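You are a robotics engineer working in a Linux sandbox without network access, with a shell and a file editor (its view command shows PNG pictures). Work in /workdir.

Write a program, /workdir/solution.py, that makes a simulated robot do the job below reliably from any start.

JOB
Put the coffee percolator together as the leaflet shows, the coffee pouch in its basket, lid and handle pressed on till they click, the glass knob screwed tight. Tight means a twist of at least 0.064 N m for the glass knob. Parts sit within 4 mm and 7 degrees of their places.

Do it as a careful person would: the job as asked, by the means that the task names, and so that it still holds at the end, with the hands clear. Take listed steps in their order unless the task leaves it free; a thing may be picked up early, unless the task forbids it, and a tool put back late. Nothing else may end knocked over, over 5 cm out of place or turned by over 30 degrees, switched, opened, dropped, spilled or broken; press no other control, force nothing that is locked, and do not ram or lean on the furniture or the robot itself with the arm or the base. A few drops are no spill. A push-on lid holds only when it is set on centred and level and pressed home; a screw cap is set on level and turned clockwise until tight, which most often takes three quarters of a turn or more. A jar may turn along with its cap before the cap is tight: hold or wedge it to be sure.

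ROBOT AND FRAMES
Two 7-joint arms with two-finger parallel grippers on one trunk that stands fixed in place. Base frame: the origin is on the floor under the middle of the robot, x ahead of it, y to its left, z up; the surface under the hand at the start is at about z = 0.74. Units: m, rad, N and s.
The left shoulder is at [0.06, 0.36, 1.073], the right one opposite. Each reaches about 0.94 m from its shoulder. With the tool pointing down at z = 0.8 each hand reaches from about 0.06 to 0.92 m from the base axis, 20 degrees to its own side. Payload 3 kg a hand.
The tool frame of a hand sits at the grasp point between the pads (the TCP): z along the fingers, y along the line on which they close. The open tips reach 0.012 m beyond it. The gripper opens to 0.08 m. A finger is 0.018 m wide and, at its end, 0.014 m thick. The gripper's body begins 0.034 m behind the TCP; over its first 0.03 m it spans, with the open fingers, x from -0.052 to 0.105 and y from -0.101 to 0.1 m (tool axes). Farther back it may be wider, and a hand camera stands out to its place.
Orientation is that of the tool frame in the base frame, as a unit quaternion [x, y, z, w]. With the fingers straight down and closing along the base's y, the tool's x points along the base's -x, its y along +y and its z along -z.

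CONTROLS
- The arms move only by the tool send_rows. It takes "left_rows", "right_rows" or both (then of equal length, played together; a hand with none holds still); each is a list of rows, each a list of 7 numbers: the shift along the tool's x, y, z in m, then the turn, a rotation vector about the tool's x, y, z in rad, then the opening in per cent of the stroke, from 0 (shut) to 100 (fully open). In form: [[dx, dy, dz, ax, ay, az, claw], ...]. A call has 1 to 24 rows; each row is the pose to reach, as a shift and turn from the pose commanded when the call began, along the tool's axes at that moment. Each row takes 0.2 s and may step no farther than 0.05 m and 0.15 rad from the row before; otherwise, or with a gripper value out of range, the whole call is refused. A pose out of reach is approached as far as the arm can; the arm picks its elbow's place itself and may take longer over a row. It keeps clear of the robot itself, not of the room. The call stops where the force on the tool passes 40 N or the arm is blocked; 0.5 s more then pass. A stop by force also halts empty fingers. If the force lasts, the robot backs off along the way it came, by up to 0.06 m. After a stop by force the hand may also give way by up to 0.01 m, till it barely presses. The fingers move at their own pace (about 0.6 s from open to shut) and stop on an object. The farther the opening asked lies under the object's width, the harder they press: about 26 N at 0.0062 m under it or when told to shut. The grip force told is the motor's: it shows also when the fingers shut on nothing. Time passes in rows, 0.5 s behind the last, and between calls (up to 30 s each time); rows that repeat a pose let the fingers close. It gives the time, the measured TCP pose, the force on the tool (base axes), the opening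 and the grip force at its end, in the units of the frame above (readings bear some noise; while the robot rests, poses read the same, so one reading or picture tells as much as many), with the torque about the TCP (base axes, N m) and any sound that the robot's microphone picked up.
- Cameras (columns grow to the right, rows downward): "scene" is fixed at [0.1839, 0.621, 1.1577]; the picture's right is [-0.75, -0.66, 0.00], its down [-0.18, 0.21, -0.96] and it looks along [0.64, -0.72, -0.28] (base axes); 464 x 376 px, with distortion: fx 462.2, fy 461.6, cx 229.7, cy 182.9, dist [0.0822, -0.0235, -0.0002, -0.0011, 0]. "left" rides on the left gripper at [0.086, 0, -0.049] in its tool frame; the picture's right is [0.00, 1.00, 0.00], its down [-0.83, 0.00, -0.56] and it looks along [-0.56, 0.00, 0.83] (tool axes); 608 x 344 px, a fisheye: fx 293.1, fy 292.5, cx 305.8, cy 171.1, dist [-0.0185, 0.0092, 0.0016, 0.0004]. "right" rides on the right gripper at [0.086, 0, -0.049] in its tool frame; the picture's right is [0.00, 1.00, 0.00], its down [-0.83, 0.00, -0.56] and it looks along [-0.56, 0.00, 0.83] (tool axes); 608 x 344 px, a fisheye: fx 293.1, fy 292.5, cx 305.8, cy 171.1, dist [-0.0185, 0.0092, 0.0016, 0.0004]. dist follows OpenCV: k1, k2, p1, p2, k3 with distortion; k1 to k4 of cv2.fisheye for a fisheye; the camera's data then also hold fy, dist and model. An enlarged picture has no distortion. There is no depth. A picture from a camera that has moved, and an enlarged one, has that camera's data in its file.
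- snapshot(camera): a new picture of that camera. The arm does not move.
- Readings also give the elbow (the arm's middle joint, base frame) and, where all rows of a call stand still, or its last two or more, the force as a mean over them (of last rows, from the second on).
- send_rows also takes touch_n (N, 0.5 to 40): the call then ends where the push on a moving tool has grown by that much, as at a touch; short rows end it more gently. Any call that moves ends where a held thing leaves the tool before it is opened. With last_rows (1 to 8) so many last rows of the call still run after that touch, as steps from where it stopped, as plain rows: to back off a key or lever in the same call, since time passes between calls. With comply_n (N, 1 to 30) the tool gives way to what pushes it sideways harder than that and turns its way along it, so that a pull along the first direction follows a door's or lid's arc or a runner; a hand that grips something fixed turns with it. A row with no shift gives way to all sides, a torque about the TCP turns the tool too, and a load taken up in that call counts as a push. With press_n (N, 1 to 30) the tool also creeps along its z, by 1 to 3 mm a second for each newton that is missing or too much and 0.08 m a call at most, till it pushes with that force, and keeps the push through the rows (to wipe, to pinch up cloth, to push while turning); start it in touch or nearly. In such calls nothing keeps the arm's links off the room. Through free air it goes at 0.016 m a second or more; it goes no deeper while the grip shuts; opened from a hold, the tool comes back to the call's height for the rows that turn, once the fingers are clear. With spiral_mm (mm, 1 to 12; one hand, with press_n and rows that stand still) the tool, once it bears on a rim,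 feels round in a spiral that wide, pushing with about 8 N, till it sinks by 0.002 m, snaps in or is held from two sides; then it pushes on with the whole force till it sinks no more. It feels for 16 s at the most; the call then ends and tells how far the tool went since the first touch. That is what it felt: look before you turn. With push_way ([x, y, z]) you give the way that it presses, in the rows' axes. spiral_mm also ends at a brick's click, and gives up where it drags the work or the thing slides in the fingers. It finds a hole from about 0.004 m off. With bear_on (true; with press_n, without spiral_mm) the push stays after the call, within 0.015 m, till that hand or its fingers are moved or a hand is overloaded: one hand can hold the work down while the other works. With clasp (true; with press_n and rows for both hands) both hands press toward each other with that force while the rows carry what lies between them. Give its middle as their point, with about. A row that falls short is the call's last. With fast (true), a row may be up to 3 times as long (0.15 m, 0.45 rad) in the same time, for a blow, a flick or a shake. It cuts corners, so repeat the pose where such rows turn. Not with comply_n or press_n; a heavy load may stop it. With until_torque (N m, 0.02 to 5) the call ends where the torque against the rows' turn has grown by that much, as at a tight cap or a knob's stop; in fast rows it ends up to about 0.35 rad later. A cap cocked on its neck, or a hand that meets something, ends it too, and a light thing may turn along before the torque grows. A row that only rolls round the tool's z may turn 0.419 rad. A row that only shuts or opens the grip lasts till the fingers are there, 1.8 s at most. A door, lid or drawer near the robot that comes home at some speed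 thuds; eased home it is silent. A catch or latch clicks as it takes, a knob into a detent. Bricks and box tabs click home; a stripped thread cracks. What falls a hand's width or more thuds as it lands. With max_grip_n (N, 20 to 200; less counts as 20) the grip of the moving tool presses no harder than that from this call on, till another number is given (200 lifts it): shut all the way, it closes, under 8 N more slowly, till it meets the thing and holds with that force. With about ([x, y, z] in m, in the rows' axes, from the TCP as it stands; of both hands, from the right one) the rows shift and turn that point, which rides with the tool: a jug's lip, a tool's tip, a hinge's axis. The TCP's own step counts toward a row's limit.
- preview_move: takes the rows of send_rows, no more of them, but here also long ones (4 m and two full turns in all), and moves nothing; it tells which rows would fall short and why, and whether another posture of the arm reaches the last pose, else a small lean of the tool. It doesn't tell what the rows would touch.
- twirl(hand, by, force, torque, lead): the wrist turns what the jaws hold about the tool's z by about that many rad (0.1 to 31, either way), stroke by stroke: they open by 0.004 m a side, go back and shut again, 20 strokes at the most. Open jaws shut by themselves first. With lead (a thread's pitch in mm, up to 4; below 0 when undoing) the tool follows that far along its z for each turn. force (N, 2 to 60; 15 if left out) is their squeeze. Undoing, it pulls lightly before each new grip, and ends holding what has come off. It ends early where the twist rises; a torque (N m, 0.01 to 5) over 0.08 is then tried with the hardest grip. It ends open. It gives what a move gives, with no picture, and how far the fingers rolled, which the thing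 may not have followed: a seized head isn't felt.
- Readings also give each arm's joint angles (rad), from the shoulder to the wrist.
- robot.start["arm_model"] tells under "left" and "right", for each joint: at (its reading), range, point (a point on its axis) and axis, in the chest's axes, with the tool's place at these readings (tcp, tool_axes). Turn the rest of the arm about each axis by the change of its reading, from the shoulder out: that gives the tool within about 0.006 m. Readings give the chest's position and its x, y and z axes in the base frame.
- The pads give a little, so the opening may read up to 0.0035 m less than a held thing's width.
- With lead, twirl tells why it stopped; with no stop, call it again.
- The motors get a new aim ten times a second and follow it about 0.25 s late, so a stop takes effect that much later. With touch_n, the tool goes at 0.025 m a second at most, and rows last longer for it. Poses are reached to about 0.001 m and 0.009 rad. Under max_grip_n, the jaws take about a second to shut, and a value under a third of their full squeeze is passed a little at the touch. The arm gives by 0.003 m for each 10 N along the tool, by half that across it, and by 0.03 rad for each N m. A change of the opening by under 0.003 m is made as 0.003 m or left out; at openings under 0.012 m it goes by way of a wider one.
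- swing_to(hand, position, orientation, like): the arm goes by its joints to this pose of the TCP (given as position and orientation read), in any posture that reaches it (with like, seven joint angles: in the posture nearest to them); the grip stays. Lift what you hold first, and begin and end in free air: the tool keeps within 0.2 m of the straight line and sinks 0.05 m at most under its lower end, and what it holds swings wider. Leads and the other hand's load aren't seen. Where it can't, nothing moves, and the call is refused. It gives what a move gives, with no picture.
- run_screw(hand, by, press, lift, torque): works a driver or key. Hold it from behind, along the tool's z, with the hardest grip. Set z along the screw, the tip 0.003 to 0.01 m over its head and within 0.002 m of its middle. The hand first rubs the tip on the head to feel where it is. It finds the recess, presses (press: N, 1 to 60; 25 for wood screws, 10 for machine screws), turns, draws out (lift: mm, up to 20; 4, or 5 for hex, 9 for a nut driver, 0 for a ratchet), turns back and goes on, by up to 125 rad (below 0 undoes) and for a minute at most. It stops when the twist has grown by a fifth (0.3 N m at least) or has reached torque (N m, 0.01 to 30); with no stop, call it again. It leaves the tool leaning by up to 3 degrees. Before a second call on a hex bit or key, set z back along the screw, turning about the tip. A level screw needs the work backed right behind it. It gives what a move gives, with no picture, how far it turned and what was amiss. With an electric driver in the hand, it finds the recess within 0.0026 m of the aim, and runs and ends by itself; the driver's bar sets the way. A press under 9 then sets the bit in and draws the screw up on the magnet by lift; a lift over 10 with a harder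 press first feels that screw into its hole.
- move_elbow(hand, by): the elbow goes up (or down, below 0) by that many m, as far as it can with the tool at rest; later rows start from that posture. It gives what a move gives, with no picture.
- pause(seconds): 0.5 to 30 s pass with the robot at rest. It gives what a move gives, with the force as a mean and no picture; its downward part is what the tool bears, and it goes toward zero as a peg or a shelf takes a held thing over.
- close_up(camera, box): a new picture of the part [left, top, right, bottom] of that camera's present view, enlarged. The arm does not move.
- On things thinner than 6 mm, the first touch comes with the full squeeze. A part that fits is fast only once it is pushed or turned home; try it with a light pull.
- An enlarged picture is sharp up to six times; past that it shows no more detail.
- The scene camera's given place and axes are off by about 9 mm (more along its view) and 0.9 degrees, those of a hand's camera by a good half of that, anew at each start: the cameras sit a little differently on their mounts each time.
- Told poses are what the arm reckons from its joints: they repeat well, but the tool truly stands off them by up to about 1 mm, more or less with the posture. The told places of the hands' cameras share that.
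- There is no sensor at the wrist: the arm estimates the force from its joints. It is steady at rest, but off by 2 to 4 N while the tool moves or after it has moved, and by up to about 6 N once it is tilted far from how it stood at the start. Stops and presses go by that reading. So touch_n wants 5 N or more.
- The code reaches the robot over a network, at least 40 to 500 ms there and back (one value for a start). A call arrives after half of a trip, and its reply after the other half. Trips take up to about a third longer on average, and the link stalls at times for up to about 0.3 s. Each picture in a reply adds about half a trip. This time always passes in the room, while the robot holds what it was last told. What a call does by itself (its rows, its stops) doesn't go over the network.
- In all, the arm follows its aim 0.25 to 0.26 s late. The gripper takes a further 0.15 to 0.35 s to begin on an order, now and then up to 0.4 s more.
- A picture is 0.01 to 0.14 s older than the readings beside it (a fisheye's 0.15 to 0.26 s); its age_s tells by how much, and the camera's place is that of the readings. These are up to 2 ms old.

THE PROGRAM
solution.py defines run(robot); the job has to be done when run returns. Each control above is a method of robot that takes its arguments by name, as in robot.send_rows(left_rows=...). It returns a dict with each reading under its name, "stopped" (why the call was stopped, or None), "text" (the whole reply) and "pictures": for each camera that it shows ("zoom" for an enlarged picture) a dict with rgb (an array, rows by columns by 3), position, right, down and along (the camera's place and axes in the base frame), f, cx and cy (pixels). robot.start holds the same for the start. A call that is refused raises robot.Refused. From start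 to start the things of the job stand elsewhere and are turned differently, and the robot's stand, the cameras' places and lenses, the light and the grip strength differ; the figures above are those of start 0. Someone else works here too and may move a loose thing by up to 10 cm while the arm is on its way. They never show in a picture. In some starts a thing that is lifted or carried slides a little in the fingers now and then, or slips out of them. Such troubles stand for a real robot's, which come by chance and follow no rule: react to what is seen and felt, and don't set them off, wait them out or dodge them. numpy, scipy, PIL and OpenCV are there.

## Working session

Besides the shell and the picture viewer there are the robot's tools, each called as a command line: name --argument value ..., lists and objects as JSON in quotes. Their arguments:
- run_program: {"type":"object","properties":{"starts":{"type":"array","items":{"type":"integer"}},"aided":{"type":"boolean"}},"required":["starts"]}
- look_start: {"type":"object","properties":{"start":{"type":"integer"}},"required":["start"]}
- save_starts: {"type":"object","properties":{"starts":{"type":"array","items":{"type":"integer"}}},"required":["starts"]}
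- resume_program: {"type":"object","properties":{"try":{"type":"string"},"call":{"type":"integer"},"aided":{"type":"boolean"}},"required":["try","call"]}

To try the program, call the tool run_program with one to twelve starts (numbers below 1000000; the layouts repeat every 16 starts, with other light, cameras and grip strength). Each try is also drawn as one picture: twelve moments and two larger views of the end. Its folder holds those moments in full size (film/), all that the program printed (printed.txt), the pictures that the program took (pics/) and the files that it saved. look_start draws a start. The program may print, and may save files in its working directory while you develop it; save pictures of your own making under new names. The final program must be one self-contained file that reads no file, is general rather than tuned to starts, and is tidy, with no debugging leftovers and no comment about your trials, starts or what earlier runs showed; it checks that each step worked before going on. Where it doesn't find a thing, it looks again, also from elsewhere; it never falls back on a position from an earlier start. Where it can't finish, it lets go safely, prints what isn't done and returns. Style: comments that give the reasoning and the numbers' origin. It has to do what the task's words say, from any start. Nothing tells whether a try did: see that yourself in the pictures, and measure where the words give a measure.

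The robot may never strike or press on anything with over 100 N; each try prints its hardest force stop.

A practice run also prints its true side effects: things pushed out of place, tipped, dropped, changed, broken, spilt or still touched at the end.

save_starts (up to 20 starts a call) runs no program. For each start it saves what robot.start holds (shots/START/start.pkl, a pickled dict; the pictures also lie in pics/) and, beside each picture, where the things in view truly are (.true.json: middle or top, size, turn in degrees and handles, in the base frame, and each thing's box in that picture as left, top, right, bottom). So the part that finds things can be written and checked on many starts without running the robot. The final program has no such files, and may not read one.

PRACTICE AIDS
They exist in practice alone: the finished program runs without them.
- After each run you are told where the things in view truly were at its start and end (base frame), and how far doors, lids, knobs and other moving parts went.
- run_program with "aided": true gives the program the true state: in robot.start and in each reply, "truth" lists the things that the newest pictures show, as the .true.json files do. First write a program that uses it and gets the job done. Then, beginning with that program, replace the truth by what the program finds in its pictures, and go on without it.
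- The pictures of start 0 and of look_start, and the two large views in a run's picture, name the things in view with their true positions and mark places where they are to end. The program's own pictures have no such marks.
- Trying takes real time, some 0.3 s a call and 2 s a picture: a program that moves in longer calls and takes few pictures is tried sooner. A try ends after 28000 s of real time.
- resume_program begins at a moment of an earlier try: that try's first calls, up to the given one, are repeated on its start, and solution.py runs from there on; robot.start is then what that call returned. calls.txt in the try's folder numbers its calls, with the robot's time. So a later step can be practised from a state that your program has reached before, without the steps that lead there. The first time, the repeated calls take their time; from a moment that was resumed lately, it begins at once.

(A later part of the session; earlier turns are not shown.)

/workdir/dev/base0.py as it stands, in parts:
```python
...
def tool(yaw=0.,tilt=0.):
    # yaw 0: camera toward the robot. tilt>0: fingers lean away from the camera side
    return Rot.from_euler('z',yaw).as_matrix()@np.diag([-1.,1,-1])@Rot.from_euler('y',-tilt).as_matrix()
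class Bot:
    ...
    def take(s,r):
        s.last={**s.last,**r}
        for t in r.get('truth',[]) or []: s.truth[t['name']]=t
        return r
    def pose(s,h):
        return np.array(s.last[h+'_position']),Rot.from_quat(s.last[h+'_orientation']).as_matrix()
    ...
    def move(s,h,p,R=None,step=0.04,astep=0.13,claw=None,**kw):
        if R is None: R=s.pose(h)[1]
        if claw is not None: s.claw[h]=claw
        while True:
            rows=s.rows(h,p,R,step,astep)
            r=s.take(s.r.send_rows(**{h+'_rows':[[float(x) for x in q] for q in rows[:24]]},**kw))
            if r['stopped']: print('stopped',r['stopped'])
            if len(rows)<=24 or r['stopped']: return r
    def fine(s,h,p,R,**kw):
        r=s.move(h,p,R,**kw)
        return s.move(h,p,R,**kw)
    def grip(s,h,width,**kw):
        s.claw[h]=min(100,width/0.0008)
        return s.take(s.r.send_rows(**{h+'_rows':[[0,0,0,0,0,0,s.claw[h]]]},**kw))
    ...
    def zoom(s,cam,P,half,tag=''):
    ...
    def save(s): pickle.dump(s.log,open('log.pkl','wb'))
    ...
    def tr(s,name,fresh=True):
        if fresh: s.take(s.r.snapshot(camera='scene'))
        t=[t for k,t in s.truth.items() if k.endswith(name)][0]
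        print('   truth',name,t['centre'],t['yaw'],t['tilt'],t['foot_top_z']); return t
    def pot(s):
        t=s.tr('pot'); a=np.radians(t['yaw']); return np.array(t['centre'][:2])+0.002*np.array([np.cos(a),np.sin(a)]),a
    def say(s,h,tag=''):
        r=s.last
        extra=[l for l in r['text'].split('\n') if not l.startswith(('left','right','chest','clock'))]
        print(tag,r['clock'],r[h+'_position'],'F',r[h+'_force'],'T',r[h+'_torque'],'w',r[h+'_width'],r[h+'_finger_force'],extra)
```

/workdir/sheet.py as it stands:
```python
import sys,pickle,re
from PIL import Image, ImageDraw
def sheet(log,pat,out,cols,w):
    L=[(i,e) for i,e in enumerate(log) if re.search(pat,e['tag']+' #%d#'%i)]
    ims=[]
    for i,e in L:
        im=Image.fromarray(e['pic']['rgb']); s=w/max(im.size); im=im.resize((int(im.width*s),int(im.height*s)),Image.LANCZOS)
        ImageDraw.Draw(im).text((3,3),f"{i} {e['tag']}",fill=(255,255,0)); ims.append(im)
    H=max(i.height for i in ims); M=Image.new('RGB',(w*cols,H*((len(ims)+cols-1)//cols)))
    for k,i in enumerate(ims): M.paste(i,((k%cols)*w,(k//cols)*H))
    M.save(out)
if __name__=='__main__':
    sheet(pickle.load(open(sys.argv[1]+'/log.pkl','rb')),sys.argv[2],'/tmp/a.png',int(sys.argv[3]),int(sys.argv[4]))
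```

```bash
cd /workdir; d=$(ls -d runs/* | tail -1); echo $d; cut -c1-420 $d/printed.txt
```

```text
runs/007_start26
dict_keys(['stopped', 'text', 'clock', 'left_position', 'left_orientation', 'left_force', 'left_torque', 'left_width', 'left_finger_force', 'left_joint angles', 'left_elbow', 'right_position', 'right_orientation', 'right_force', 'right_torque', 'right_width', 'right_finger_force', 'right_joint angles', 'right_elbow', "right joints allow a turn about the tool's z of", 'chest position', 'chest axes', 'stopped in row 7 
   truth pot [0.614, -0.17, 0.809] -21.0 0 [0.74, 0.878]
lid push 182.9 [0.6162, -0.1705, 0.9082] F [1.2, -2.7, 5.0] T [0.07, 0.07, 0.0] w 0.0306 41.4 []
   truth lid [0.614, -0.17, 0.891] 7.0 4 [0.871, 0.911]
lid push 184.8 [0.6164, -0.1705, 0.9079] F [0.8, -3.4, 8.5] T [0.08, 0.06, 0.01] w 0.0306 40.8 []
   truth lid [0.614, -0.17, 0.891] 7.0 4 [0.871, 0.912]
lid push 186.6 [0.6165, -0.1705, 0.9078] F [-1.2, -4.3, 12.5] T [0.12, 0.08, 0.04] w 0.0306 41.2 []
   truth lid [0.615, -0.17, 0.891] 7.0 5 [0.87, 0.912]
lid push 188.5 [0.6166, -0.1704, 0.9075] F [-0.9, -3.4, 16.0] T [0.22, -0.08, 0.01] w 0.0306 40.7 []
   truth lid [0.615, -0.17, 0.891] 7.0 5 [0.87, 0.912]
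lid push 190.3 [0.6167, -0.1703, 0.9075] F [-2.4, -3.9, 19.7] T [0.23, -0.02, 0.02] w 0.0306 41.0 []
   truth lid [0.615, -0.17, 0.891] 7.0 5 [0.87, 0.912]
lid push 192.2 [0.6168, -0.1702, 0.9075] F [-3.7, -4.8, 23.8] T [0.25, 0.02, 0.18] w 0.0306 41.1 []
   truth lid [0.615, -0.17, 0.891] 6.0 5 [0.87, 0.912]
   truth lid [0.615, -0.17, 0.891] 6.0 4 [0.871, 0.911]
   truth pot [0.614, -0.17, 0.809] -21.0 0 [0.74, 0.878]
   truth knob [0.706, -0.439, 0.756] 26.0 0 [0.74, 0.773]
knob 208.0 [0.7066, -0.4392, 0.7593] F [0.4, -1.9, 0.7] T [0.25, -0.01, -0.1] w 0.031 26.0 []
stopped stopped in row 6 (right hand): the force on the tool changed by as much as was asked; the commanded pose now lies on the row's line, as far along as the tool got
knob touch 217.5 [0.6152, -0.17, 0.925] F [-0.5, -2.8, 2.2] T [0.36, -0.15, -0.01] w 0.031 24.9 ["stopped in row 6 (right hand): the force on the tool changed by as much as was asked; the commanded pose now lies on the row's line, as far along as the tool got"]
   truth knob [0.615, -0.17, 0.919] 27.0 0 [0.903, 0.936]
twirl 236.1 [0.6151, -0.1693, 0.925] F [1.5, -0.2, 1.0] T [0.05, 0.05, -0.07] w 0.0479 0.0 ['fingers rolled: 3.002', 'strokes: 3']
   truth knob [0.615, -0.17, 0.919] -146.0 0 [0.902, 0.935]
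   truth lid [0.615, -0.17, 0.888] -115.0 0 [0.872, 0.904]
   truth pot [0.614, -0.169, 0.809] -21.0 0 [0.74, 0.878]
twirl 254.7 [0.615, -0.1698, 0.9246] F [0.7, -2.5, 2.4] T [0.21, 0.01, 0.07] w 0.0479 0.2 ['fingers rolled: 3.002', 'strokes: 2']
   truth knob [0.615, -0.17, 0.919] 42.0 0 [0.902, 0.935]
   truth lid [0.615, -0.17, 0.888] 101.0 0 [0.872, 0.904]
   truth pot [0.613, -0.17, 0.809] -22.0 0 [0.74, 0.878]
twirl 280.7 [0.6151, -0.1698, 0.9241] F [-1.6, -1.6, 0.0] T [0.19, -0.19, -0.04] w 0.0479 0.2 ['fingers rolled: 3.002', 'strokes: 3']
   truth knob [0.615, -0.169, 0.918] -130.0 0 [0.902, 0.935]
   truth lid [0.615, -0.169, 0.888] -23.0 0 [0.872, 0.904]
   truth pot [0.613, -0.169, 0.809] -22.0 0 [0.74, 0.878]
twirl 307.3 [0.6147, -0.169, 0.9248] F [-0.4, -1.3, 0.0] T [0.12, -0.16, -0.04] w 0.0479 0.0 ['fingers rolled: 3.002', 'strokes: 3']
   truth knob [0.615, -0.169, 0.918] 58.0 0 [0.901, 0.934]
   truth lid [0.615, -0.169, 0.888] -140.0 0 [0.872, 0.904]
   truth pot [0.613, -0.169, 0.809] -22.0 0 [0.74, 0.878]
twirl 332.8 [0.6149, -0.1698, 0.9247] F [0.3, -1.4, 0.6] T [0.22, -0.03, -0.05] w 0.0479 0.1 ['fingers rolled: 3.002', 'strokes: 3']
   truth knob [0.615, -0.169, 0.917] -114.0 0 [0.901, 0.934]
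   truth lid [0.615, -0.169, 0.888] 98.0 0 [0.872, 0.904]
   truth pot [0.613, -0.169, 0.809] -21.0 0 [0.74, 0.878]
twirl 358.1 [0.6151, -0.1704, 0.9245] F [-0.4, -0.2, -0.5] T [0.13, -0.14, -0.02] w 0.0479 0.0 ['fingers rolled: 3.002', 'strokes: 3']
   truth knob [0.615, -0.17, 0.917] 75.0 0 [0.901, 0.934]
   truth lid [0.615, -0.17, 0.888] -56.0 0 [0.872, 0.904]
   truth pot [0.613, -0.169, 0.809] -22.0 0 [0.74, 0.878]
twirl 383.9 [0.6152, -0.17, 0.9242] F [0.3, -0.1, 0.8] T [0.03, -0.06, 0.0] w 0.0479 0.1 ['fingers rolled: 3.002', 'strokes: 3']
   truth knob [0.615, -0.171, 0.917] -97.0 0 [0.9, 0.933]
   truth lid [0.615, -0.171, 0.888] -179.0 0 [0.872, 0.904]
   truth pot [0.613, -0.169, 0.809] -22.0 0 [0.74, 0.878]
twirl 410.4 [0.6156, -0.1706, 0.9239] F [-0.1, -0.5, 1.0] T [-0.03, -0.05, -0.05] w 0.0479 0.0 ['fingers rolled: 3.002', 'strokes: 3']
   truth knob [0.615, -0.17, 0.916] 90.0 0 [0.899, 0.932]
   truth lid [0.615, -0.17, 0.888] 92.0 0 [0.872, 0.904]
   truth pot [0.613, -0.169, 0.809] -22.0 0 [0.74, 0.878]
```

```bash
cd /workdir/dev; cat > e4.py <<'EOF'
def run(robot):
    b=Bot(robot); h='right'; b.claw[h]=0
    c=np.array([0.6148,-0.1698]); b.tr('lid'); b.say(h)
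    b.fine(h,[*c,0.92],tool(0),step=0.005); b.tr('lid'); b.say(h)
    b.move(h,[*c,0.895],tool(0),step=0.003,touch_n=5); b.say(h,'lid touch'); b.tr('lid')
    p,R=b.pose(h)
    for k in range(10):
        b.take(robot.send_rows(right_rows=[[0,0,0.001,0,0,0,0]])); b.say(h,'lid push'); 
        if 'click' in b.last['text'] or b.last[h+'_force'][2]>30: break
    b.tr('lid')
    b.grip(h,0.05); b.move(h,[*c,0.98],tool(0)); b.zoom(h,[*c,0.88],0.06,'lid done'); b.zoom('scene',[*c,0.86],0.08,'lid done')
    t=b.tr('lid'); c=np.array(t['centre'][:2]); b.tr('pot',False)
    P=b.tr('knob')['centre']
    b.move(h,[P[0],P[1],0.98],tool(0),claw=70); b.move(h,[P[0],P[1],0.79]); b.fine(h,[P[0],P[1],0.760],tool(0),step=0.01)
    b.grip(h,0,max_grip_n=30); b.say(h,'knob'); b.move(h,[P[0],P[1],0.96]); b.move(h,[*c,0.96]); b.fine(h,[*c,0.935],tool(0),step=0.01)
    b.zoom(h,[*c,0.905],0.04,'knob over')
    b.move(h,[*c,0.91],tool(0),step=0.003,touch_n=5); b.say(h,'knob touch'); b.tr('knob')
    for k in range(6):
        p,R=b.pose(h)
        r=b.take(robot.twirl(hand=h,by=2.0,force=20,torque=0.075,lead=3)); b.say(h,'twirl'); b.tr('knob'); b.tr('lid',False); b.tr('pot',False)
    b.save()
EOF
cat base0.py e4.py > ../solution.py
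cat > /workdir/last.sh <<'EOF'
#!/bin/bash
d=$(ls -d /workdir/runs/* | tail -1); echo $d; cut -c1-${1:-260} $d/printed.txt
EOF
chmod +x /workdir/last.sh
```

```text
(no output)
```

resume_program --try "006_start26" --call 113 --aided true

```text
start 26: the program ran to its end; ended at 349 s after 49 calls; force stops 0; side effects: none; picture: runs/008_start26/film.png
truly, at the start (base frame, m): percolator pot middle [0.77, -0.089, 0.809], turned -21.0 degrees; pump stem middle [0.667, 0.201, 0.811], turned 175.0 degrees; basket spring middle [0.796, 0.277, 0.749], turned -8.0 degrees; coffee basket middle [0.595, 0.006, 0.76], turned -7.0 degrees; coffee pouch middle [0.774, 0.165, 0.753], turned -74.0 degrees; spreader plate middle [0.601, -0.358, 0.748], turned 35.0 degrees; percolator lid middle [0.741, -0.312, 0.756], turned 13.0 degrees; glass knob middle [0.706, -0.439, 0.756], turned 26.0 degrees; wooden handle middle [0.843, -0.36, 0.753], turned -71.0 degrees
truly, at the end (base frame, m): percolator pot middle [0.613, -0.171, 0.809], turned -30.0 degrees; pump stem middle [0.615, -0.172, 0.815], turned 165.0 degrees; basket spring middle [0.616, -0.172, 0.815], turned -20.0 degrees; coffee basket middle [0.615, -0.172, 0.844], turned 73.0 degrees; coffee pouch middle [0.864, 0.147, 0.753], turned -66.0 degrees; spreader plate middle [0.615, -0.172, 0.872], turned 25.0 degrees; percolator lid middle [0.615, -0.172, 0.888], turned -5.0 degrees; glass knob middle [0.615, -0.172, 0.915], turned -162.0 degrees; wooden handle middle [0.843, -0.36, 0.753], turned -71.0 degrees
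truly, parts that move: red gift box left inner wall turns from 90 (shut) to 0 (open) degrees: -0 at the start, -0 to -0 on the way, -0 at the end; red gift box left wall top turns from 90 (shut) to 0 (open) degrees: -0 at the start, -0 to -0 on the way, -0 at the end; red gift box left outer wall turns from 90 (shut) to 0 (open) degrees: -0 at the start, -0 to -0 on the way, -0 at the end; red gift box left back ear turns from 90 (shut) to 0 (open) degrees: 0 at the start, 0 to 0 on the way, 0 at the end; red gift box left front ear turns from 90 (shut) to 0 (open) degrees: -0 at the start, -0 to -0 on the way, -0 at the end; red gift box left lid wing turns from 90 (shut) to 0 (open) degrees: 0 at the start, 0 to 0 on the way, 0 at the end
1.4] T [0.3, -0.01, -0.06] w 0.031 25.7 []
stopped stopped in row 5 (right hand): the force on the tool changed by as much as was asked; the commanded pose now lies on the row's line, as far along as the tool got
knob touch 219.2 [0.6154, -0.1703, 0.9254] F [1.2, -0.9, -1.1] T [0.33, 0.13, 0.03] w 0.031 25.3 ["stopped in row 5 (right hand): the force on the tool changed by as much as was asked; the commanded pose now lies on the row's line, as far along as the tool got"]
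   truth knob [0.616, -0.17, 0.919] 27.0 0 [0.903, 0.936]
twirl 235.5 [0.6162, -0.1701, 0.9245] F [0.2, -0.5, -0.4] T [0.05, -0.02, -0.02] w 0.0479 0.0 ['fingers rolled: 2.007', 'strokes: 2']
   truth knob [0.616, -0.17, 0.918] -88.0 0 [0.902, 0.935]
   truth lid [0.616, -0.17, 0.888] 4.0 0 [0.872, 0.904]
   truth pot [0.614, -0.17, 0.809] -22.0 0 [0.74, 0.878]
twirl 260.5 [0.6163, -0.1702, 0.9241] F [1.6, -1.0, 1.0] T [0.16, 0.12, 0.03] w 0.0479 0.1 ['fingers rolled: 2.007', 'strokes: 3']
   truth knob [0.616, -0.17, 0.917] 158.0 0 [0.901, 0.934]
   truth lid [0.616, -0.17, 0.888] 4.0 0 [0.872, 0.904]
   truth pot [0.614, -0.17, 0.809] -22.0 0 [0.74, 0.878]
twirl 285.1 [0.6164, -0.1704, 0.9231] F [-0.5, -0.2, 0.2] T [0.19, -0.09, -0.16] w 0.0479 0.1 ['fingers rolled: 2.007', 'strokes: 3']
   truth knob [0.616, -0.17, 0.916] 43.0 0 [0.9, 0.933]
   truth lid [0.616, -0.17, 0.888] 4.0 0 [0.872, 0.904]
   truth pot [0.614, -0.17, 0.809] -22.0 0 [0.74, 0.878]
twirl 309.8 [0.6161, -0.171, 0.9222] F [-0.3, -1.7, -0.6] T [0.28, -0.03, -0.1] w 0.0479 0.2 ['fingers rolled: 2.007', 'strokes: 3']
   truth knob [0.616, -0.171, 0.915] -72.0 0 [0.899, 0.932]
   truth lid [0.616, -0.171, 0.888] 4.0 0 [0.872, 0.904]
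   truth pot [0.614, -0.17, 0.809] -22.0 0 [0.74, 0.878]
twirl 335.2 [0.6152, -0.1721, 0.9211] F [0.9, -2.1, -0.3] T [0.24, 0.06, -0.03] w 0.0479 0.1 ['fingers rolled: 1.379', 'strokes: 3', 'stopped: the twist at the wrist rose to the torque asked for']
   truth knob [0.615, -0.172, 0.915] -159.0 0 [0.898, 0.931]
   truth lid [0.615, -0.172, 0.888] -10.0 0 [0.872, 0.904]
   truth pot [0.614, -0.171, 0.809] -36.0 0 [0.74, 0.878]
twirl 348.8 [0.615, -0.1719, 0.921] F [0.2, -0.2, 1.8] T [0.16, -0.01, -0.13] w 0.0479 0.1 ['fingers rolled: 0.017', 'strokes: 2', 'stopped: the twist at the wrist rose to the torque asked for']
   truth knob [0.615, -0.172, 0.915] -162.0 0 [0.898, 0.931]
   truth lid [0.615, -0.172, 0.888] -5.0 0 [0.872, 0.904]
   truth pot [0.613, -0.171, 0.809] -30.0 0 [0.74, 0.878]
```

```bash
/workdir/last.sh 200 | head -30
```

```text
/workdir/runs/008_start26
   truth lid [0.615, -0.171, 0.914] 8.0 0 [0.897, 0.93]
 178.4 [0.6161, -0.171, 0.9306] F [-0.8, -2.7, 2.0] T [0.3, -0.12, 0.06] w 0.0306 41.2 ['taken']
   truth lid [0.613, -0.169, 0.904] 8.0 0 [0.887, 0.92]
 181.3 [0.6143, -0.1694, 0.92] F [0.0, -1.4, 2.4] T [0.1, -0.02, -0.06] w 0.0306 41.6 ['taken']
stopped stopped in row 7 (right hand): the force on the tool changed by as much as was asked; the commanded pose now lies on the row's line, as far along as the tool got
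lid touch 184.0 [0.616, -0.1705, 0.9062] F [0.9, -1.7, 0.7] T [0.25, -0.06, -0.01] w 0.0306 41.3 ["stopped in row 7 (right hand): the force on the tool changed by as much as was asked; the commanded p
   truth lid [0.615, -0.17, 0.89] 6.0 0 [0.874, 0.906]
lid push 185.4 [0.6157, -0.17, 0.9063] F [0.9, -2.2, 0.9] T [0.25, -0.06, 0.0] w 0.0306 40.9 []
lid push 186.4 [0.6159, -0.1701, 0.9049] F [0.9, -1.3, 1.1] T [0.07, -0.08, -0.05] w 0.0306 40.5 []
lid push 187.5 [0.6158, -0.1699, 0.9048] F [1.5, -1.7, 3.0] T [0.04, -0.03, -0.02] w 0.0306 40.5 []
lid push 188.4 [0.6156, -0.1702, 0.9045] F [0.7, -1.1, 5.5] T [0.02, -0.19, -0.02] w 0.0306 40.7 []
lid push 189.4 [0.6156, -0.1701, 0.9045] F [0.3, -1.7, 5.6] T [0.03, -0.14, -0.04] w 0.0302 40.4 []
lid push 190.4 [0.6159, -0.1701, 0.9044] F [-1.4, -1.5, 8.0] T [0.06, -0.1, -0.02] w 0.0302 40.6 []
lid push 191.4 [0.6158, -0.17, 0.9044] F [0.4, -2.2, 9.7] T [0.0, -0.08, -0.02] w 0.0302 40.0 []
lid push 192.5 [0.6159, -0.1699, 0.9044] F [-1.5, -3.2, 11.8] T [0.05, -0.09, -0.02] w 0.0302 40.1 []
lid push 193.5 [0.616, -0.17, 0.9044] F [-0.6, -2.0, 13.1] T [0.05, -0.1, -0.02] w 0.0302 39.8 []
lid push 194.5 [0.616, -0.1699, 0.9044] F [-1.3, -2.2, 15.0] T [0.05, -0.08, -0.03] w 0.0302 39.7 []
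   truth lid [0.615, -0.17, 0.888] 4.0 0 [0.872, 0.904]
   truth lid [0.615, -0.17, 0.888] 4.0 0 [0.872, 0.904]
   truth pot [0.613, -0.17, 0.809] -22.0 0 [0.74, 0.878]
   truth knob [0.706, -0.439, 0.756] 26.0 0 [0.74, 0.773]
knob 210.1 [0.706, -0.4396, 0.7597] F [0.7, -1.6, 1.4] T [0.3, -0.01, -0.06] w 0.031 25.7 []
stopped stopped in row 5 (right hand): the force on the tool changed by as much as was asked; the commanded pose now lies on the row's line, as far along as the tool got
knob touch 219.2 [0.6154, -0.1703, 0.9254] F [1.2, -0.9, -1.1] T [0.33, 0.13, 0.03] w 0.031 25.3 ["stopped in row 5 (right hand): the force on the tool changed by as much as was asked; the commanded p
   truth knob [0.616, -0.17, 0.919] 27.0 0 [0.903, 0.936]
twirl 235.5 [0.6162, -0.1701, 0.9245] F [0.2, -0.5, -0.4] T [0.05, -0.02, -0.02] w 0.0479 0.0 ['fingers rolled: 2.007', 'strokes: 2']
   truth knob [0.616, -0.17, 0.918] -88.0 0 [0.902, 0.935]
   truth lid [0.616, -0.17, 0.888] 4.0 0 [0.872, 0.904]
   truth pot [0.614, -0.17, 0.809] -22.0 0 [0.74, 0.878]
```

```bash
cd /workdir; grep -n "touch" runs/008_start26/printed.txt | cut -c100-700; cat runs/008_start26/calls.txt | sed -n '112,135p' | tr '\n' ';'; python3 sheet.py runs/008_start26 . 3 500
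```

```text
["stopped in row 7 (right hand): the force on the tool changed by as much as was asked; the commanded pose now lies on the row's line, as far along as the tool got"]
 ["stopped in row 5 (right hand): the force on the tool changed by as much as was asked; the commanded pose now lies on the row's line, as far along as the tool got"]
112 177.4 s send_rows;113 178.4 s send_rows;114 178.7 s snapshot;115 180.2 s send_rows;116 181.3 s send_rows;117 181.6 s snapshot;118 184.0 s send_rows;119 184.3 s snapshot;120 185.4 s send_rows;121 186.4 s send_rows;122 187.5 s send_rows;123 188.4 s send_rows;124 189.4 s send_rows;125 190.4 s send_rows;126 191.4 s send_rows;127 192.5 s send_rows;128 193.5 s send_rows;129 194.5 s send_rows;130 194.8 s snapshot;131 196.8 s send_rows;132 198.1 s send_rows;133 198.4 s snapshot;134 198.8 s close_up;135 199.3 s snapshot;
```

View /tmp/a.png

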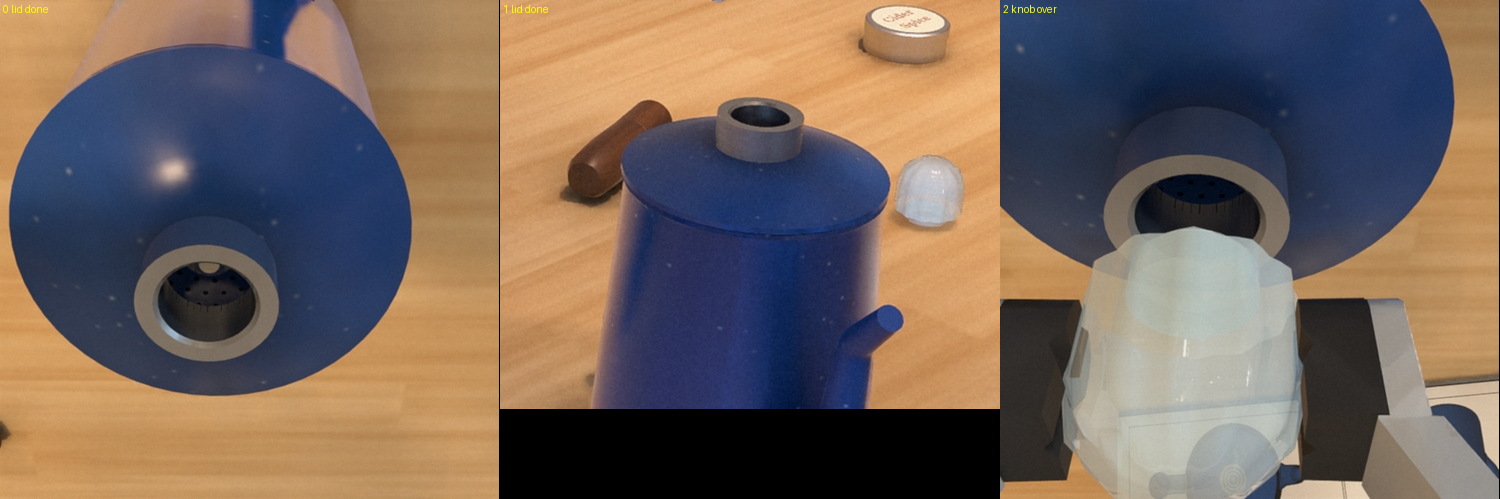

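```bash
cd /workdir/dev; python3 - <<'EOF'
s=open('base0.py').read()
s=s.replace("if not l.startswith(('left','right','chest','clock'))]","if not l.startswith(('left_p','left_o','left_f','left_t','left_w','left_j','left_e','left joints','right_p','right_o','right_f','right_t','right_w','right_j','right_e','right joints','chest','clock'))]\n        extra=[l.replace('the force on the tool changed by as much as was asked','TOUCH').split('; the commanded')[0] for l in extra]")
s=s.replace("            if r['stopped']: print('stopped',r['stopped'])\n","")
open('base0.py','w').write(s)
EOF
cat > e4.py <<'EOF'
def run(robot):
    b=Bot(robot); h='right'; b.claw[h]=0
    c=np.array([0.6148,-0.1698]); 
    b.move(h,[*c,0.895],tool(0),step=0.003,touch_n=5); b.say(h,'lid touch'); b.tr('lid')
    p,R=b.pose(h)
    for k in range(14):
        b.take(robot.send_rows(right_rows=[[0,0,0.0015,0,0,0,0]])); b.say(h,'lid push'); 
        if b.last[h+'_force'][2]>33: break
    b.tr('lid')
    for k in range(14):
        b.take(robot.send_rows(right_rows=[[0,0,-0.002,0,0,0,0]])); b.say(h,'lid pull'); 
    b.tr('lid'); b.tr('pot')
EOF
cat base0.py e4.py > ../solution.py
```

```text
(no output)
```

resume_program --try "008_start26" --call 116 --aided true

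```text
start 26: the program ran to its end; ended at 212 s after 31 calls; force stops 0; side effects: perc lid is still touched; picture: runs/009_start26/film.png
truly, at the start (base frame, m): percolator pot middle [0.77, -0.089, 0.809], turned -21.0 degrees; pump stem middle [0.667, 0.201, 0.811], turned 175.0 degrees; basket spring middle [0.796, 0.277, 0.749], turned -8.0 degrees; coffee basket middle [0.595, 0.006, 0.76], turned -7.0 degrees; coffee pouch middle [0.774, 0.165, 0.753], turned -74.0 degrees; spreader plate middle [0.601, -0.358, 0.748], turned 35.0 degrees; percolator lid middle [0.741, -0.312, 0.756], turned 13.0 degrees; glass knob middle [0.706, -0.439, 0.756], turned 26.0 degrees; wooden handle middle [0.843, -0.36, 0.753], turned -71.0 degrees
truly, at the end (base frame, m): percolator pot middle [0.614, -0.169, 0.809], turned -21.0 degrees; coffee pouch middle [0.864, 0.147, 0.753], turned -66.0 degrees; spreader plate middle [0.617, -0.171, 0.872], turned 34.0 degrees; percolator lid middle [0.616, -0.17, 0.918], turned 6.0 degrees; glass knob middle [0.706, -0.439, 0.756], turned 26.0 degrees; wooden handle middle [0.843, -0.36, 0.753], turned -71.0 degrees
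.0] w 0.0306 41.6 []
lid push 187.9 [0.6161, -0.1704, 0.9077] F [1.8, -4.2, 12.5] T [0.25, 0.13, 0.04] w 0.0306 41.2 []
lid push 188.9 [0.6162, -0.1704, 0.9076] F [0.7, -4.7, 15.4] T [0.27, 0.14, 0.0] w 0.0306 40.9 []
lid push 189.9 [0.6162, -0.1704, 0.9076] F [-0.5, -5.0, 18.0] T [0.27, 0.13, 0.02] w 0.0306 41.2 []
lid push 190.9 [0.6162, -0.1704, 0.9076] F [-1.2, -5.4, 20.0] T [0.26, 0.15, 0.03] w 0.0306 41.2 []
lid push 191.9 [0.6163, -0.1703, 0.9075] F [-2.7, -5.8, 24.0] T [0.25, 0.17, 0.03] w 0.0306 41.4 []
lid push 192.9 [0.6164, -0.1703, 0.9075] F [-3.4, -6.1, 26.0] T [0.25, 0.18, 0.03] w 0.0306 41.2 []
lid push 193.9 [0.6165, -0.1702, 0.9075] F [-5.1, -6.8, 30.0] T [0.26, 0.16, 0.05] w 0.0306 40.7 []
lid push 194.9 [0.6168, -0.1703, 0.9075] F [-5.1, -7.4, 31.4] T [0.26, 0.13, 0.07] w 0.0306 41.0 []
lid push 195.9 [0.617, -0.1702, 0.9075] F [-6.8, -7.1, 34.9] T [0.06, 0.15, 0.03] w 0.0306 40.7 []
   truth lid [0.616, -0.17, 0.89] 6.0 2 [0.872, 0.908]
lid pull 197.9 [0.618, -0.17, 0.9086] F [-0.3, -1.9, 1.0] T [0.22, -0.09, -0.07] w 0.0306 40.4 []
lid pull 198.9 [0.6179, -0.1705, 0.9103] F [-0.2, -2.2, -0.5] T [0.22, -0.02, -0.07] w 0.0306 40.5 []
lid pull 199.9 [0.6179, -0.1702, 0.9127] F [-0.4, -1.8, -0.2] T [0.18, -0.05, -0.16] w 0.0306 40.6 []
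lid pull 200.9 [0.618, -0.1702, 0.9146] F [-0.4, -1.8, -0.5] T [0.17, -0.08, -0.14] w 0.0306 40.2 []
lid pull 201.9 [0.618, -0.1704, 0.9163] F [-0.8, -1.8, -0.7] T [0.2, -0.04, -0.04] w 0.0306 40.6 []
lid pull 202.9 [0.6181, -0.1701, 0.9181] F [-1.0, -1.6, -1.1] T [0.18, -0.14, -0.04] w 0.0306 40.8 []
lid pull 203.9 [0.6178, -0.1703, 0.9205] F [-1.0, -1.6, -1.4] T [0.2, -0.14, -0.09] w 0.0306 39.7 []
lid pull 204.9 [0.6177, -0.1704, 0.9225] F [-1.0, -1.5, -1.0] T [0.29, -0.17, -0.06] w 0.0306 40.4 []
lid pull 206.1 [0.618, -0.1705, 0.9248] F [-0.8, -2.1, -1.0] T [0.27, -0.23, -0.15] w 0.0306 40.4 []
lid pull 207.1 [0.6178, -0.1705, 0.9273] F [-1.3, -2.5, -0.7] T [0.24, -0.16, -0.08] w 0.0306 40.4 []
lid pull 208.1 [0.6178, -0.1706, 0.9293] F [-1.1, -2.0, -0.6] T [0.27, -0.13, -0.02] w 0.0306 40.4 []
lid pull 209.1 [0.6178, -0.1705, 0.9309] F [-0.8, -2.4, -0.1] T [0.31, -0.14, -0.06] w 0.0306 40.8 []
lid pull 210.1 [0.6178, -0.1704, 0.9325] F [-0.9, -1.9, 0.1] T [0.28, -0.15, -0.04] w 0.0306 40.4 []
lid pull 211.1 [0.6176, -0.1704, 0.9345] F [-0.9, -1.4, 0.5] T [0.2, -0.08, -0.05] w 0.0306 40.6 []
   truth lid [0.616, -0.17, 0.918] 6.0 2 [0.9, 0.936]
   truth pot [0.614, -0.169, 0.809] -21.0 0 [0.74, 0.878]
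```

```bash
/workdir/last.sh 200 | head -16
```

```text
/workdir/runs/009_start26
lid touch 183.4 [0.616, -0.1705, 0.908] F [1.0, -2.9, 2.0] T [0.24, 0.0, -0.02] w 0.0306 40.8 ['stopped in row 7 (right hand): TOUCH']
   truth lid [0.614, -0.17, 0.891] 7.0 4 [0.871, 0.912]
lid push 184.9 [0.6158, -0.1703, 0.908] F [1.6, -4.4, 4.8] T [0.24, -0.01, -0.04] w 0.0306 40.9 []
lid push 185.9 [0.6158, -0.1703, 0.908] F [1.7, -4.8, 6.5] T [0.23, 0.05, -0.04] w 0.0306 40.9 []
lid push 186.9 [0.616, -0.1704, 0.9078] F [0.9, -5.6, 10.4] T [0.29, 0.11, 0.0] w 0.0306 41.6 []
lid push 187.9 [0.6161, -0.1704, 0.9077] F [1.8, -4.2, 12.5] T [0.25, 0.13, 0.04] w 0.0306 41.2 []
lid push 188.9 [0.6162, -0.1704, 0.9076] F [0.7, -4.7, 15.4] T [0.27, 0.14, 0.0] w 0.0306 40.9 []
lid push 189.9 [0.6162, -0.1704, 0.9076] F [-0.5, -5.0, 18.0] T [0.27, 0.13, 0.02] w 0.0306 41.2 []
lid push 190.9 [0.6162, -0.1704, 0.9076] F [-1.2, -5.4, 20.0] T [0.26, 0.15, 0.03] w 0.0306 41.2 []
lid push 191.9 [0.6163, -0.1703, 0.9075] F [-2.7, -5.8, 24.0] T [0.25, 0.17, 0.03] w 0.0306 41.4 []
lid push 192.9 [0.6164, -0.1703, 0.9075] F [-3.4, -6.1, 26.0] T [0.25, 0.18, 0.03] w 0.0306 41.2 []
lid push 193.9 [0.6165, -0.1702, 0.9075] F [-5.1, -6.8, 30.0] T [0.26, 0.16, 0.05] w 0.0306 40.7 []
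lid push 194.9 [0.6168, -0.1703, 0.9075] F [-5.1, -7.4, 31.4] T [0.26, 0.13, 0.07] w 0.0306 41.0 []
lid push 195.9 [0.617, -0.1702, 0.9075] F [-6.8, -7.1, 34.9] T [0.06, 0.15, 0.03] w 0.0306 40.7 []
   truth lid [0.616, -0.17, 0.89] 6.0 2 [0.872, 0.908]
```

```bash
cd /workdir/dev; cat > e4.py <<'EOF'
def run(robot):
    b=Bot(robot); h='right'; b.claw[h]=0
    for k in range(14):
        b.take(robot.send_rows(right_rows=[[0,0,0.002,0,0,0,0]])); b.say(h,'lid push'); 
        if b.last[h+'_force'][2]>31: break
    b.tr('lid')
    for k in range(6):
        b.take(robot.send_rows(right_rows=[[0,0,-0.005,0,0,0,0]])); b.say(h,'lid pull'); 
    b.tr('lid'); b.tr('pot')
    h='left'
    b.move(h,[0.62,0.15,0.95],tool(0)); p,R=b.pose(h); cmd=np.array([0.62,0.15,0.95]); print(cmd,p)
    for d,n in [([0,0,-0.03],6),([0.0005,0,0],1),([0.0005,0,0],1),([0.0005,0,0],1),([-0.0005,0,0],1),([-0.0005,0,0],1),([0,0.0005,0],1),([0,0.0005,0],1),([0,-0.0005,0],1),([0,0,-0.003],3),([0,0,-0.01],3),([0,0,0],4),([0,0,0.02],3),([0,0,-0.02],20)]:
        dd=R.T@d; cmd=cmd+d
        b.take(robot.send_rows(left_rows=[[*(dd*k/n),0,0,0,100] for k in range(1,n+1)])); pp,RR=b.pose(h)
        print(d,n,1000*(pp-cmd),Rot.from_matrix(RR@tool(0).T).as_rotvec(),b.last['left_force'])
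EOF
cat base0.py e4.py > ../solution.py
```

```text
(no output)
```

resume_program --try "008_start26" --call 129 --aided true

```text
start 26: the program ran to its end; ended at 230 s after 29 calls; force stops 0; side effects: perc lid is still touched; picture: runs/010_start26/film.png
truly, at the start (base frame, m): percolator pot middle [0.77, -0.089, 0.809], turned -21.0 degrees; pump stem middle [0.667, 0.201, 0.811], turned 175.0 degrees; basket spring middle [0.796, 0.277, 0.749], turned -8.0 degrees; coffee basket middle [0.595, 0.006, 0.76], turned -7.0 degrees; coffee pouch middle [0.774, 0.165, 0.753], turned -74.0 degrees; spreader plate middle [0.601, -0.358, 0.748], turned 35.0 degrees; percolator lid middle [0.741, -0.312, 0.756], turned 13.0 degrees; glass knob middle [0.706, -0.439, 0.756], turned 26.0 degrees; wooden handle middle [0.843, -0.36, 0.753], turned -71.0 degrees
truly, at the end (base frame, m): percolator pot middle [0.612, -0.169, 0.822], turned -22.0 degrees; coffee pouch middle [0.864, 0.147, 0.753], turned -66.0 degrees; spreader plate middle [0.615, -0.17, 0.885], turned 33.0 degrees; percolator lid middle [0.614, -0.17, 0.9], turned 3.0 degrees; glass knob middle [0.706, -0.439, 0.756], turned 26.0 degrees; wooden handle middle [0.843, -0.36, 0.753], turned -71.0 degrees
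lid push 195.5 [0.6161, -0.1705, 0.9034] F [-2.4, -4.1, 17.3] T [0.06, -0.07, -0.01] w 0.0302 40.2 ['heard: snap']
lid push 196.5 [0.6161, -0.1705, 0.9034] F [-4.1, -3.8, 21.2] T [0.02, -0.06, 0.03] w 0.0302 39.8 []
lid push 197.5 [0.6162, -0.1704, 0.9034] F [-6.0, -4.5, 25.8] T [-0.01, -0.03, 0.02] w 0.0302 39.7 []
lid push 198.5 [0.6162, -0.1704, 0.9034] F [-7.1, -4.8, 29.2] T [-0.01, -0.04, 0.05] w 0.0302 40.3 []
lid push 199.5 [0.6163, -0.1703, 0.9034] F [-8.6, -5.4, 33.2] T [-0.04, -0.01, 0.03] w 0.0302 39.7 []
   truth lid [0.616, -0.17, 0.887] 4.0 0 [0.871, 0.903]
lid pull 200.9 [0.6164, -0.1702, 0.9034] F [-5.1, -4.1, 22.9] T [-0.01, -0.13, 0.0] w 0.0302 39.9 []
lid pull 201.9 [0.6164, -0.1702, 0.9034] F [-1.2, -2.5, 12.9] T [0.05, -0.26, 0.01] w 0.0302 39.6 []
lid pull 202.9 [0.6159, -0.1703, 0.9035] F [1.8, -1.2, 3.2] T [0.12, -0.16, -0.06] w 0.0302 39.8 []
lid pull 204.0 [0.6145, -0.1705, 0.9037] F [0.1, -0.4, -5.6] T [0.11, -0.02, -0.1] w 0.0302 39.0 []
lid pull 205.0 [0.6155, -0.1698, 0.9099] F [-0.5, -0.1, -5.0] T [0.13, -0.14, -0.08] w 0.0302 39.0 []
lid pull 206.0 [0.6151, -0.1704, 0.9154] F [-1.6, -0.7, -6.0] T [0.07, -0.17, -0.1] w 0.0302 39.6 []
   truth lid [0.615, -0.17, 0.901] 4.0 0 [0.884, 0.917]
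   truth pot [0.613, -0.17, 0.822] -22.0 0 [0.753, 0.892]
[0.62 0.15 0.95] [0.6196 0.1498 0.9498]
[0, 0, -0.03] 6 [ 0.2 -0.1  0.5] [-0.002  0.002 -0.002] [0.1, -0.8, -0.1]
[0.0005, 0, 0] 1 [0.3 0.5 0.4] [-0.002  0.002 -0.002] [-0.5, -1.9, 0.6]
[0.0005, 0, 0] 1 [-0.3  0.4  0.3] [-0.002  0.002 -0.002] [-0.5, -1.9, 0.5]
[0.0005, 0, 0] 1 [ 0.2 -0.3  0.1] [-0.002  0.002 -0.002] [-0.5, -0.9, 0.0]
[-0.0005, 0, 0] 1 [0.1 0.3 0.1] [-0.002  0.002 -0.002] [-1.2, -0.8, -0.2]
[-0.0005, 0, 0] 1 [0.6 0.2 0.1] [-0.002  0.002 -0.002] [-1.3, -0.9, -0.2]
[0, 0.0005, 0] 1 [ 0.6 -0.3  0.2] [-0.002  0.002 -0.002] [-1.4, -0.7, -0.2]
[0, 0.0005, 0] 1 [-0.1  0.1  0. ] [-0.002  0.002 -0.002] [-0.6, 0.0, 0.0]
[0, -0.0005, 0] 1 [0.  0.5 0. ] [-0.002  0.002 -0.002] [-0.6, 0.0, 0.1]
[0, 0, -0.003] 3 [ 0.   0.4 -0.1] [-0.002  0.002 -0.002] [-0.3, -0.2, 0.5]
[0, 0, -0.01] 3 [0.7 0.4 0.1] [-0.002  0.002 -0.002] [-0.9, -0.7, -0.2]
[0, 0, 0] 4 [0.7 0.4 0. ] [-0.002  0.002 -0.002] [-0.6, -0.8, 0.2]
[0, 0, 0.02] 3 [-0.5  0.3  0.2] [-0.002  0.002 -0.002] [-0.5, -1.7, 0.1]
[0, 0, -0.02] 20 [0.3 0.4 0. ] [-0.002  0.002 -0.002] [-0.6, -1.9, 0.8]
```

```bash
/workdir/last.sh 200 | head -8
```

```text
/workdir/runs/010_start26
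lid push 195.5 [0.6161, -0.1705, 0.9034] F [-2.4, -4.1, 17.3] T [0.06, -0.07, -0.01] w 0.0302 40.2 ['heard: snap']
lid push 196.5 [0.6161, -0.1705, 0.9034] F [-4.1, -3.8, 21.2] T [0.02, -0.06, 0.03] w 0.0302 39.8 []
lid push 197.5 [0.6162, -0.1704, 0.9034] F [-6.0, -4.5, 25.8] T [-0.01, -0.03, 0.02] w 0.0302 39.7 []
lid push 198.5 [0.6162, -0.1704, 0.9034] F [-7.1, -4.8, 29.2] T [-0.01, -0.04, 0.05] w 0.0302 40.3 []
lid push 199.5 [0.6163, -0.1703, 0.9034] F [-8.6, -5.4, 33.2] T [-0.04, -0.01, 0.03] w 0.0302 39.7 []
   truth lid [0.616, -0.17, 0.887] 4.0 0 [0.871, 0.903]
lid pull 200.9 [0.6164, -0.1702, 0.9034] F [-5.1, -4.1, 22.9] T [-0.01, -0.13, 0.0] w 0.0302 39.9 []
```

```bash
cd /workdir/dev; tail -3 ../runs/008_start26/calls.txt; cat > e5.py <<'EOF'
def run(robot):
    b=Bot(robot); h='right'
    p,R=b.pose(h)
    b.move(h,p+[0,0,0.08]); c,a=b.pot(); t=b.tr('handle',False); P=np.array(t['centre']); ya=np.radians(t['yaw']); ax=np.array([np.cos(ya),np.sin(ya),0])
    G=P-0.02*ax
    b.move(h,[G[0],G[1],0.95],tool(0),claw=55); b.move(h,[G[0],G[1],0.9],tool(ya)); b.zoom(h,P,0.06,'handle top')
    b.move(h,[G[0],G[1],0.78],tool(ya)); b.fine(h,[G[0],G[1],0.7545],tool(ya),step=0.01); b.grip(h,0,max_grip_n=200); b.say(h,'grip')
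    b.move(h,[G[0],G[1],0.92],tool(ya)); b.zoom(h,b.pose(h)[0]+0.02*ax,0.06,'handle held')
    pin=c+0.086*np.array([np.cos(a),np.sin(a)])
    for yaw in (1.3,1.57,1.85):
        R=tool(yaw,np.pi/2)
        p0,R0=b.pose(h); 
        r=robot.preview_move(right_rows=[[*(R0.T@(np.array([*pin,0.9])-p0)),*Rot.from_matrix(R0.T@R).as_rotvec(),0]]); print(yaw,{k:v for k,v in r.items()})
    for yaw in (1.3-np.pi,1.57-np.pi,1.85-np.pi):
        R=tool(yaw,-np.pi/2); print(R)
        p0,R0=b.pose(h); 
        r=robot.preview_move(right_rows=[[*(R0.T@(np.array([*pin,0.9])-p0)),*Rot.from_matrix(R0.T@R).as_rotvec(),0]]); print(yaw,{k:v for k,v in r.items()})
    b.save()
EOF
cat base0.py e5.py > ../solution.py
```

```text
160 335.5 s snapshot
161 348.8 s twirl
162 349.1 s snapshot
```

resume_program --try "008_start26" --call 161 --aided true

```text
start 26: the program ran to its end; ended at 367 s after 18 calls; force stops 0; side effects: perc handle is still touched; picture: runs/011_start26/film.png
truly, at the start (base frame, m): percolator pot middle [0.77, -0.089, 0.809], turned -21.0 degrees; pump stem middle [0.667, 0.201, 0.811], turned 175.0 degrees; basket spring middle [0.796, 0.277, 0.749], turned -8.0 degrees; coffee basket middle [0.595, 0.006, 0.76], turned -7.0 degrees; coffee pouch middle [0.774, 0.165, 0.753], turned -74.0 degrees; spreader plate middle [0.601, -0.358, 0.748], turned 35.0 degrees; percolator lid middle [0.741, -0.312, 0.756], turned 13.0 degrees; glass knob middle [0.706, -0.439, 0.756], turned 26.0 degrees; wooden handle middle [0.843, -0.36, 0.753], turned -71.0 degrees
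truly, at the end (base frame, m): percolator pot middle [0.612, -0.172, 0.809], turned -22.0 degrees; coffee pouch middle [0.864, 0.147, 0.753], turned -66.0 degrees; percolator lid middle [0.614, -0.173, 0.888], turned 4.0 degrees; glass knob middle [0.614, -0.173, 0.915], turned -154.0 degrees; wooden handle middle [0.842, -0.359, 0.918], turned 2.0 degrees; cider spice tin middle [0.85, -0.62, 0.749], turned -90.0 degrees; leaflet middle [1.059, -0.034, 0.873], turned -80.0 degrees
truly, parts that move: red gift box left inner wall turns from 90 (shut) to 0 (open) degrees: -0 at the start, -0 to -0 on the way, -0 at the end; red gift box left wall top turns from 90 (shut) to 0 (open) degrees: -0 at the start, -0 to -0 on the way, -0 at the end; red gift box left outer wall turns from 90 (shut) to 0 (open) degrees: -0 at the start, -0 to -0 on the way, -0 at the end; red gift box left back ear turns from 90 (shut) to 0 (open) degrees: 0 at the start, 0 to 0 on the way, 0 at the end; red gift box left front ear turns from 90 (shut) to 0 (open) degrees: -0 at the start, -0 to -0 on the way, -0 at the end; red gift box left lid wing turns from 90 (shut) to 0 (open) degrees: 0 at the start, 0 to 0 on the way, 0 at the end
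aw': -80.0, 'tilt': 0, 'foot_top_z': [0.74, 1.005]}], 'pictures': {}}
[[ 0.      1.      0.0008]
 [ 0.     -0.0008  1.    ]
 [ 1.      0.     -0.    ]]
-1.571592653589793 {'stopped': None, 'text': 'every row is in reach', 'every row is in reach': '', 'truth': [{'name': 'percolator pot', 'centre': [0.612, -0.172, 0.809], 'size': [0.196, 0.112, 0.138], 'yaw': -22.0, 'tilt': 0, 'foot_top_z': [0.74, 0.878]}, {'name': 'coffee pouch', 'centre': [0.864, 0.147, 0.753], 'size': [0.06, 0.06, 0.026], 'yaw': -66.0, 'tilt': 0, 'foot_top_z': [0.74, 0.766]}, {'name': 'percolator lid', 'centre': [0.614, -0.173, 0.888], 'size': [0.1, 0.1, 0.032], 'yaw': 4.0, 'tilt': 0, 'foot_top_z': [0.872, 0.904]}, {'name': 'glass knob', 'centre': [0.614, -0.173, 0.915], 'size': [0.032, 0.032, 0.033], 'yaw': -154.0, 'tilt': 0, 'foot_top_z': [0.898, 0.931]}, {'name': 'wooden handle', 'centre': [0.842, -0.359, 0.918], 'size': [0.026, 0.026, 0.091], 'yaw': 2.0, 'tilt': 89, 'foot_top_z': [0.903, 0.933]}, {'name': 'cider spice tin', 'centre': [0.85, -0.62, 0.749], 'size': [0.049, 0.049, 0.019], 'yaw': -90.0, 'tilt': 0, 'foot_top_z': [0.74, 0.759]}, {'name': 'leaflet', 'centre': [1.059, -0.034, 0.873], 'size': [0.42, 0.193, 0.265], 'yaw': -80.0, 'tilt': 0, 'foot_top_z': [0.74, 1.005]}], 'pictures': {}}
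[[-0.      0.9613 -0.2756]
 [ 0.      0.2756  0.9613]
 [ 1.      0.     -0.    ]]
-1.291592653589793 {'stopped': None, 'text': 'every row is in reach', 'every row is in reach': '', 'truth': [{'name': 'percolator pot', 'centre': [0.612, -0.172, 0.809], 'size': [0.196, 0.112, 0.138], 'yaw': -22.0, 'tilt': 0, 'foot_top_z': [0.74, 0.878]}, {'name': 'coffee pouch', 'centre': [0.864, 0.147, 0.753], 'size': [0.06, 0.06, 0.026], 'yaw': -66.0, 'tilt': 0, 'foot_top_z': [0.74, 0.766]}, {'name': 'percolator lid', 'centre': [0.614, -0.173, 0.888], 'size': [0.1, 0.1, 0.032], 'yaw': 4.0, 'tilt': 0, 'foot_top_z': [0.872, 0.904]}, {'name': 'glass knob', 'centre': [0.614, -0.173, 0.915], 'size': [0.032, 0.032, 0.033], 'yaw': -154.0, 'tilt': 0, 'foot_top_z': [0.898, 0.931]}, {'name': 'wooden handle', 'centre': [0.842, -0.359, 0.918], 'size': [0.026, 0.026, 0.091], 'yaw': 2.0, 'tilt': 89, 'foot_top_z': [0.903, 0.933]}, {'name': 'cider spice tin', 'centre': [0.85, -0.62, 0.749], 'size': [0.049, 0.049, 0.019], 'yaw': -90.0, 'tilt': 0, 'foot_top_z': [0.74, 0.759]}, {'name': 'leaflet', 'centre': [1.059, -0.034, 0.873], 'size': [0.42, 0.193, 0.265], 'yaw': -80.0, 'tilt': 0, 'foot_top_z': [0.74, 1.005]}], 'pictures': {}}
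```

```bash
/workdir/last.sh 700 | head -7; cd /workdir; python3 sheet.py $(ls -d runs/* | tail -1) . 3 450
```

```text
/workdir/runs/011_start26
   truth pot [0.612, -0.172, 0.809] -22.0 0 [0.74, 0.878]
   truth handle [0.843, -0.36, 0.753] -71.0 89 [0.739, 0.766]
grip 362.4 [0.8366, -0.3415, 0.7542] F [-0.1, -1.1, -0.3] T [0.07, -0.05, 0.0] w 0.0245 43.1 ['left_mean force: [-0.51, -1.37, 0.71]', 'right_mean force: [-0.15, -1.04, -0.32]']
1.3 {'stopped': None, 'text': 'every row is in reach', 'every row is in reach': '', 'truth': [{'name': 'percolator pot', 'centre': [0.612, -0.172, 0.809], 'size': [0.196, 0.112, 0.138], 'yaw': -22.0, 'tilt': 0, 'foot_top_z': [0.74, 0.878]}, {'name': 'coffee pouch', 'centre': [0.864, 0.147, 0.753], 'size': [0.06, 0.06, 0.026], 'yaw': -66.0, 'tilt': 0, 'foot_top_z': [0.74, 0.766]}, {'name': 'percolator lid', 'centre': [0.614, -0.173, 0.888], 'size': [0.1, 0.1, 0.032], 'yaw': 4.0, 'tilt': 0, 'foot_top_z': [0.872, 0.904]}, {'name': 'glass knob', 'centre': [0.614, -0.173, 0.915], 'size': [0.032, 0.032, 0.033], 'yaw': -154.0, 'tilt': 0, 'foot_top_z': [0.898, 0.931]}, {'name': 'wooden handle', 'cen
1.57 {'stopped': None, 'text': 'every row is in reach', 'every row is in reach': '', 'truth': [{'name': 'percolator pot', 'centre': [0.612, -0.172, 0.809], 'size': [0.196, 0.112, 0.138], 'yaw': -22.0, 'tilt': 0, 'foot_top_z': [0.74, 0.878]}, {'name': 'coffee pouch', 'centre': [0.864, 0.147, 0.753], 'size': [0.06, 0.06, 0.026], 'yaw': -66.0, 'tilt': 0, 'foot_top_z': [0.74, 0.766]}, {'name': 'percolator lid', 'centre': [0.614, -0.173, 0.888], 'size': [0.1, 0.1, 0.032], 'yaw': 4.0, 'tilt': 0, 'foot_top_z': [0.872, 0.904]}, {'name': 'glass knob', 'centre': [0.614, -0.173, 0.915], 'size': [0.032, 0.032, 0.033], 'yaw': -154.0, 'tilt': 0, 'foot_top_z':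 [0.898, 0.931]}, {'name': 'wooden handle', 'ce
1.85 {'stopped': None, 'text': 'every row is in reach', 'every row is in reach': '', 'truth': [{'name': 'percolator pot', 'centre': [0.612, -0.172, 0.809], 'size': [0.196, 0.112, 0.138], 'yaw': -22.0, 'tilt': 0, 'foot_top_z': [0.74, 0.878]}, {'name': 'coffee pouch', 'centre': [0.864, 0.147, 0.753], 'size': [0.06, 0.06, 0.026], 'yaw': -66.0, 'tilt': 0, 'foot_top_z': [0.74, 0.766]}, {'name': 'percolator lid', 'centre': [0.614, -0.173, 0.888], 'size': [0.1, 0.1, 0.032], 'yaw': 4.0, 'tilt': 0, 'foot_top_z': [0.872, 0.904]}, {'name': 'glass knob', 'centre': [0.614, -0.173, 0.915], 'size': [0.032, 0.032, 0.033], 'yaw': -154.0, 'tilt': 0, 'foot_top_z': [0.898, 0.931]}, {'name': 'wooden handle', 'ce
```

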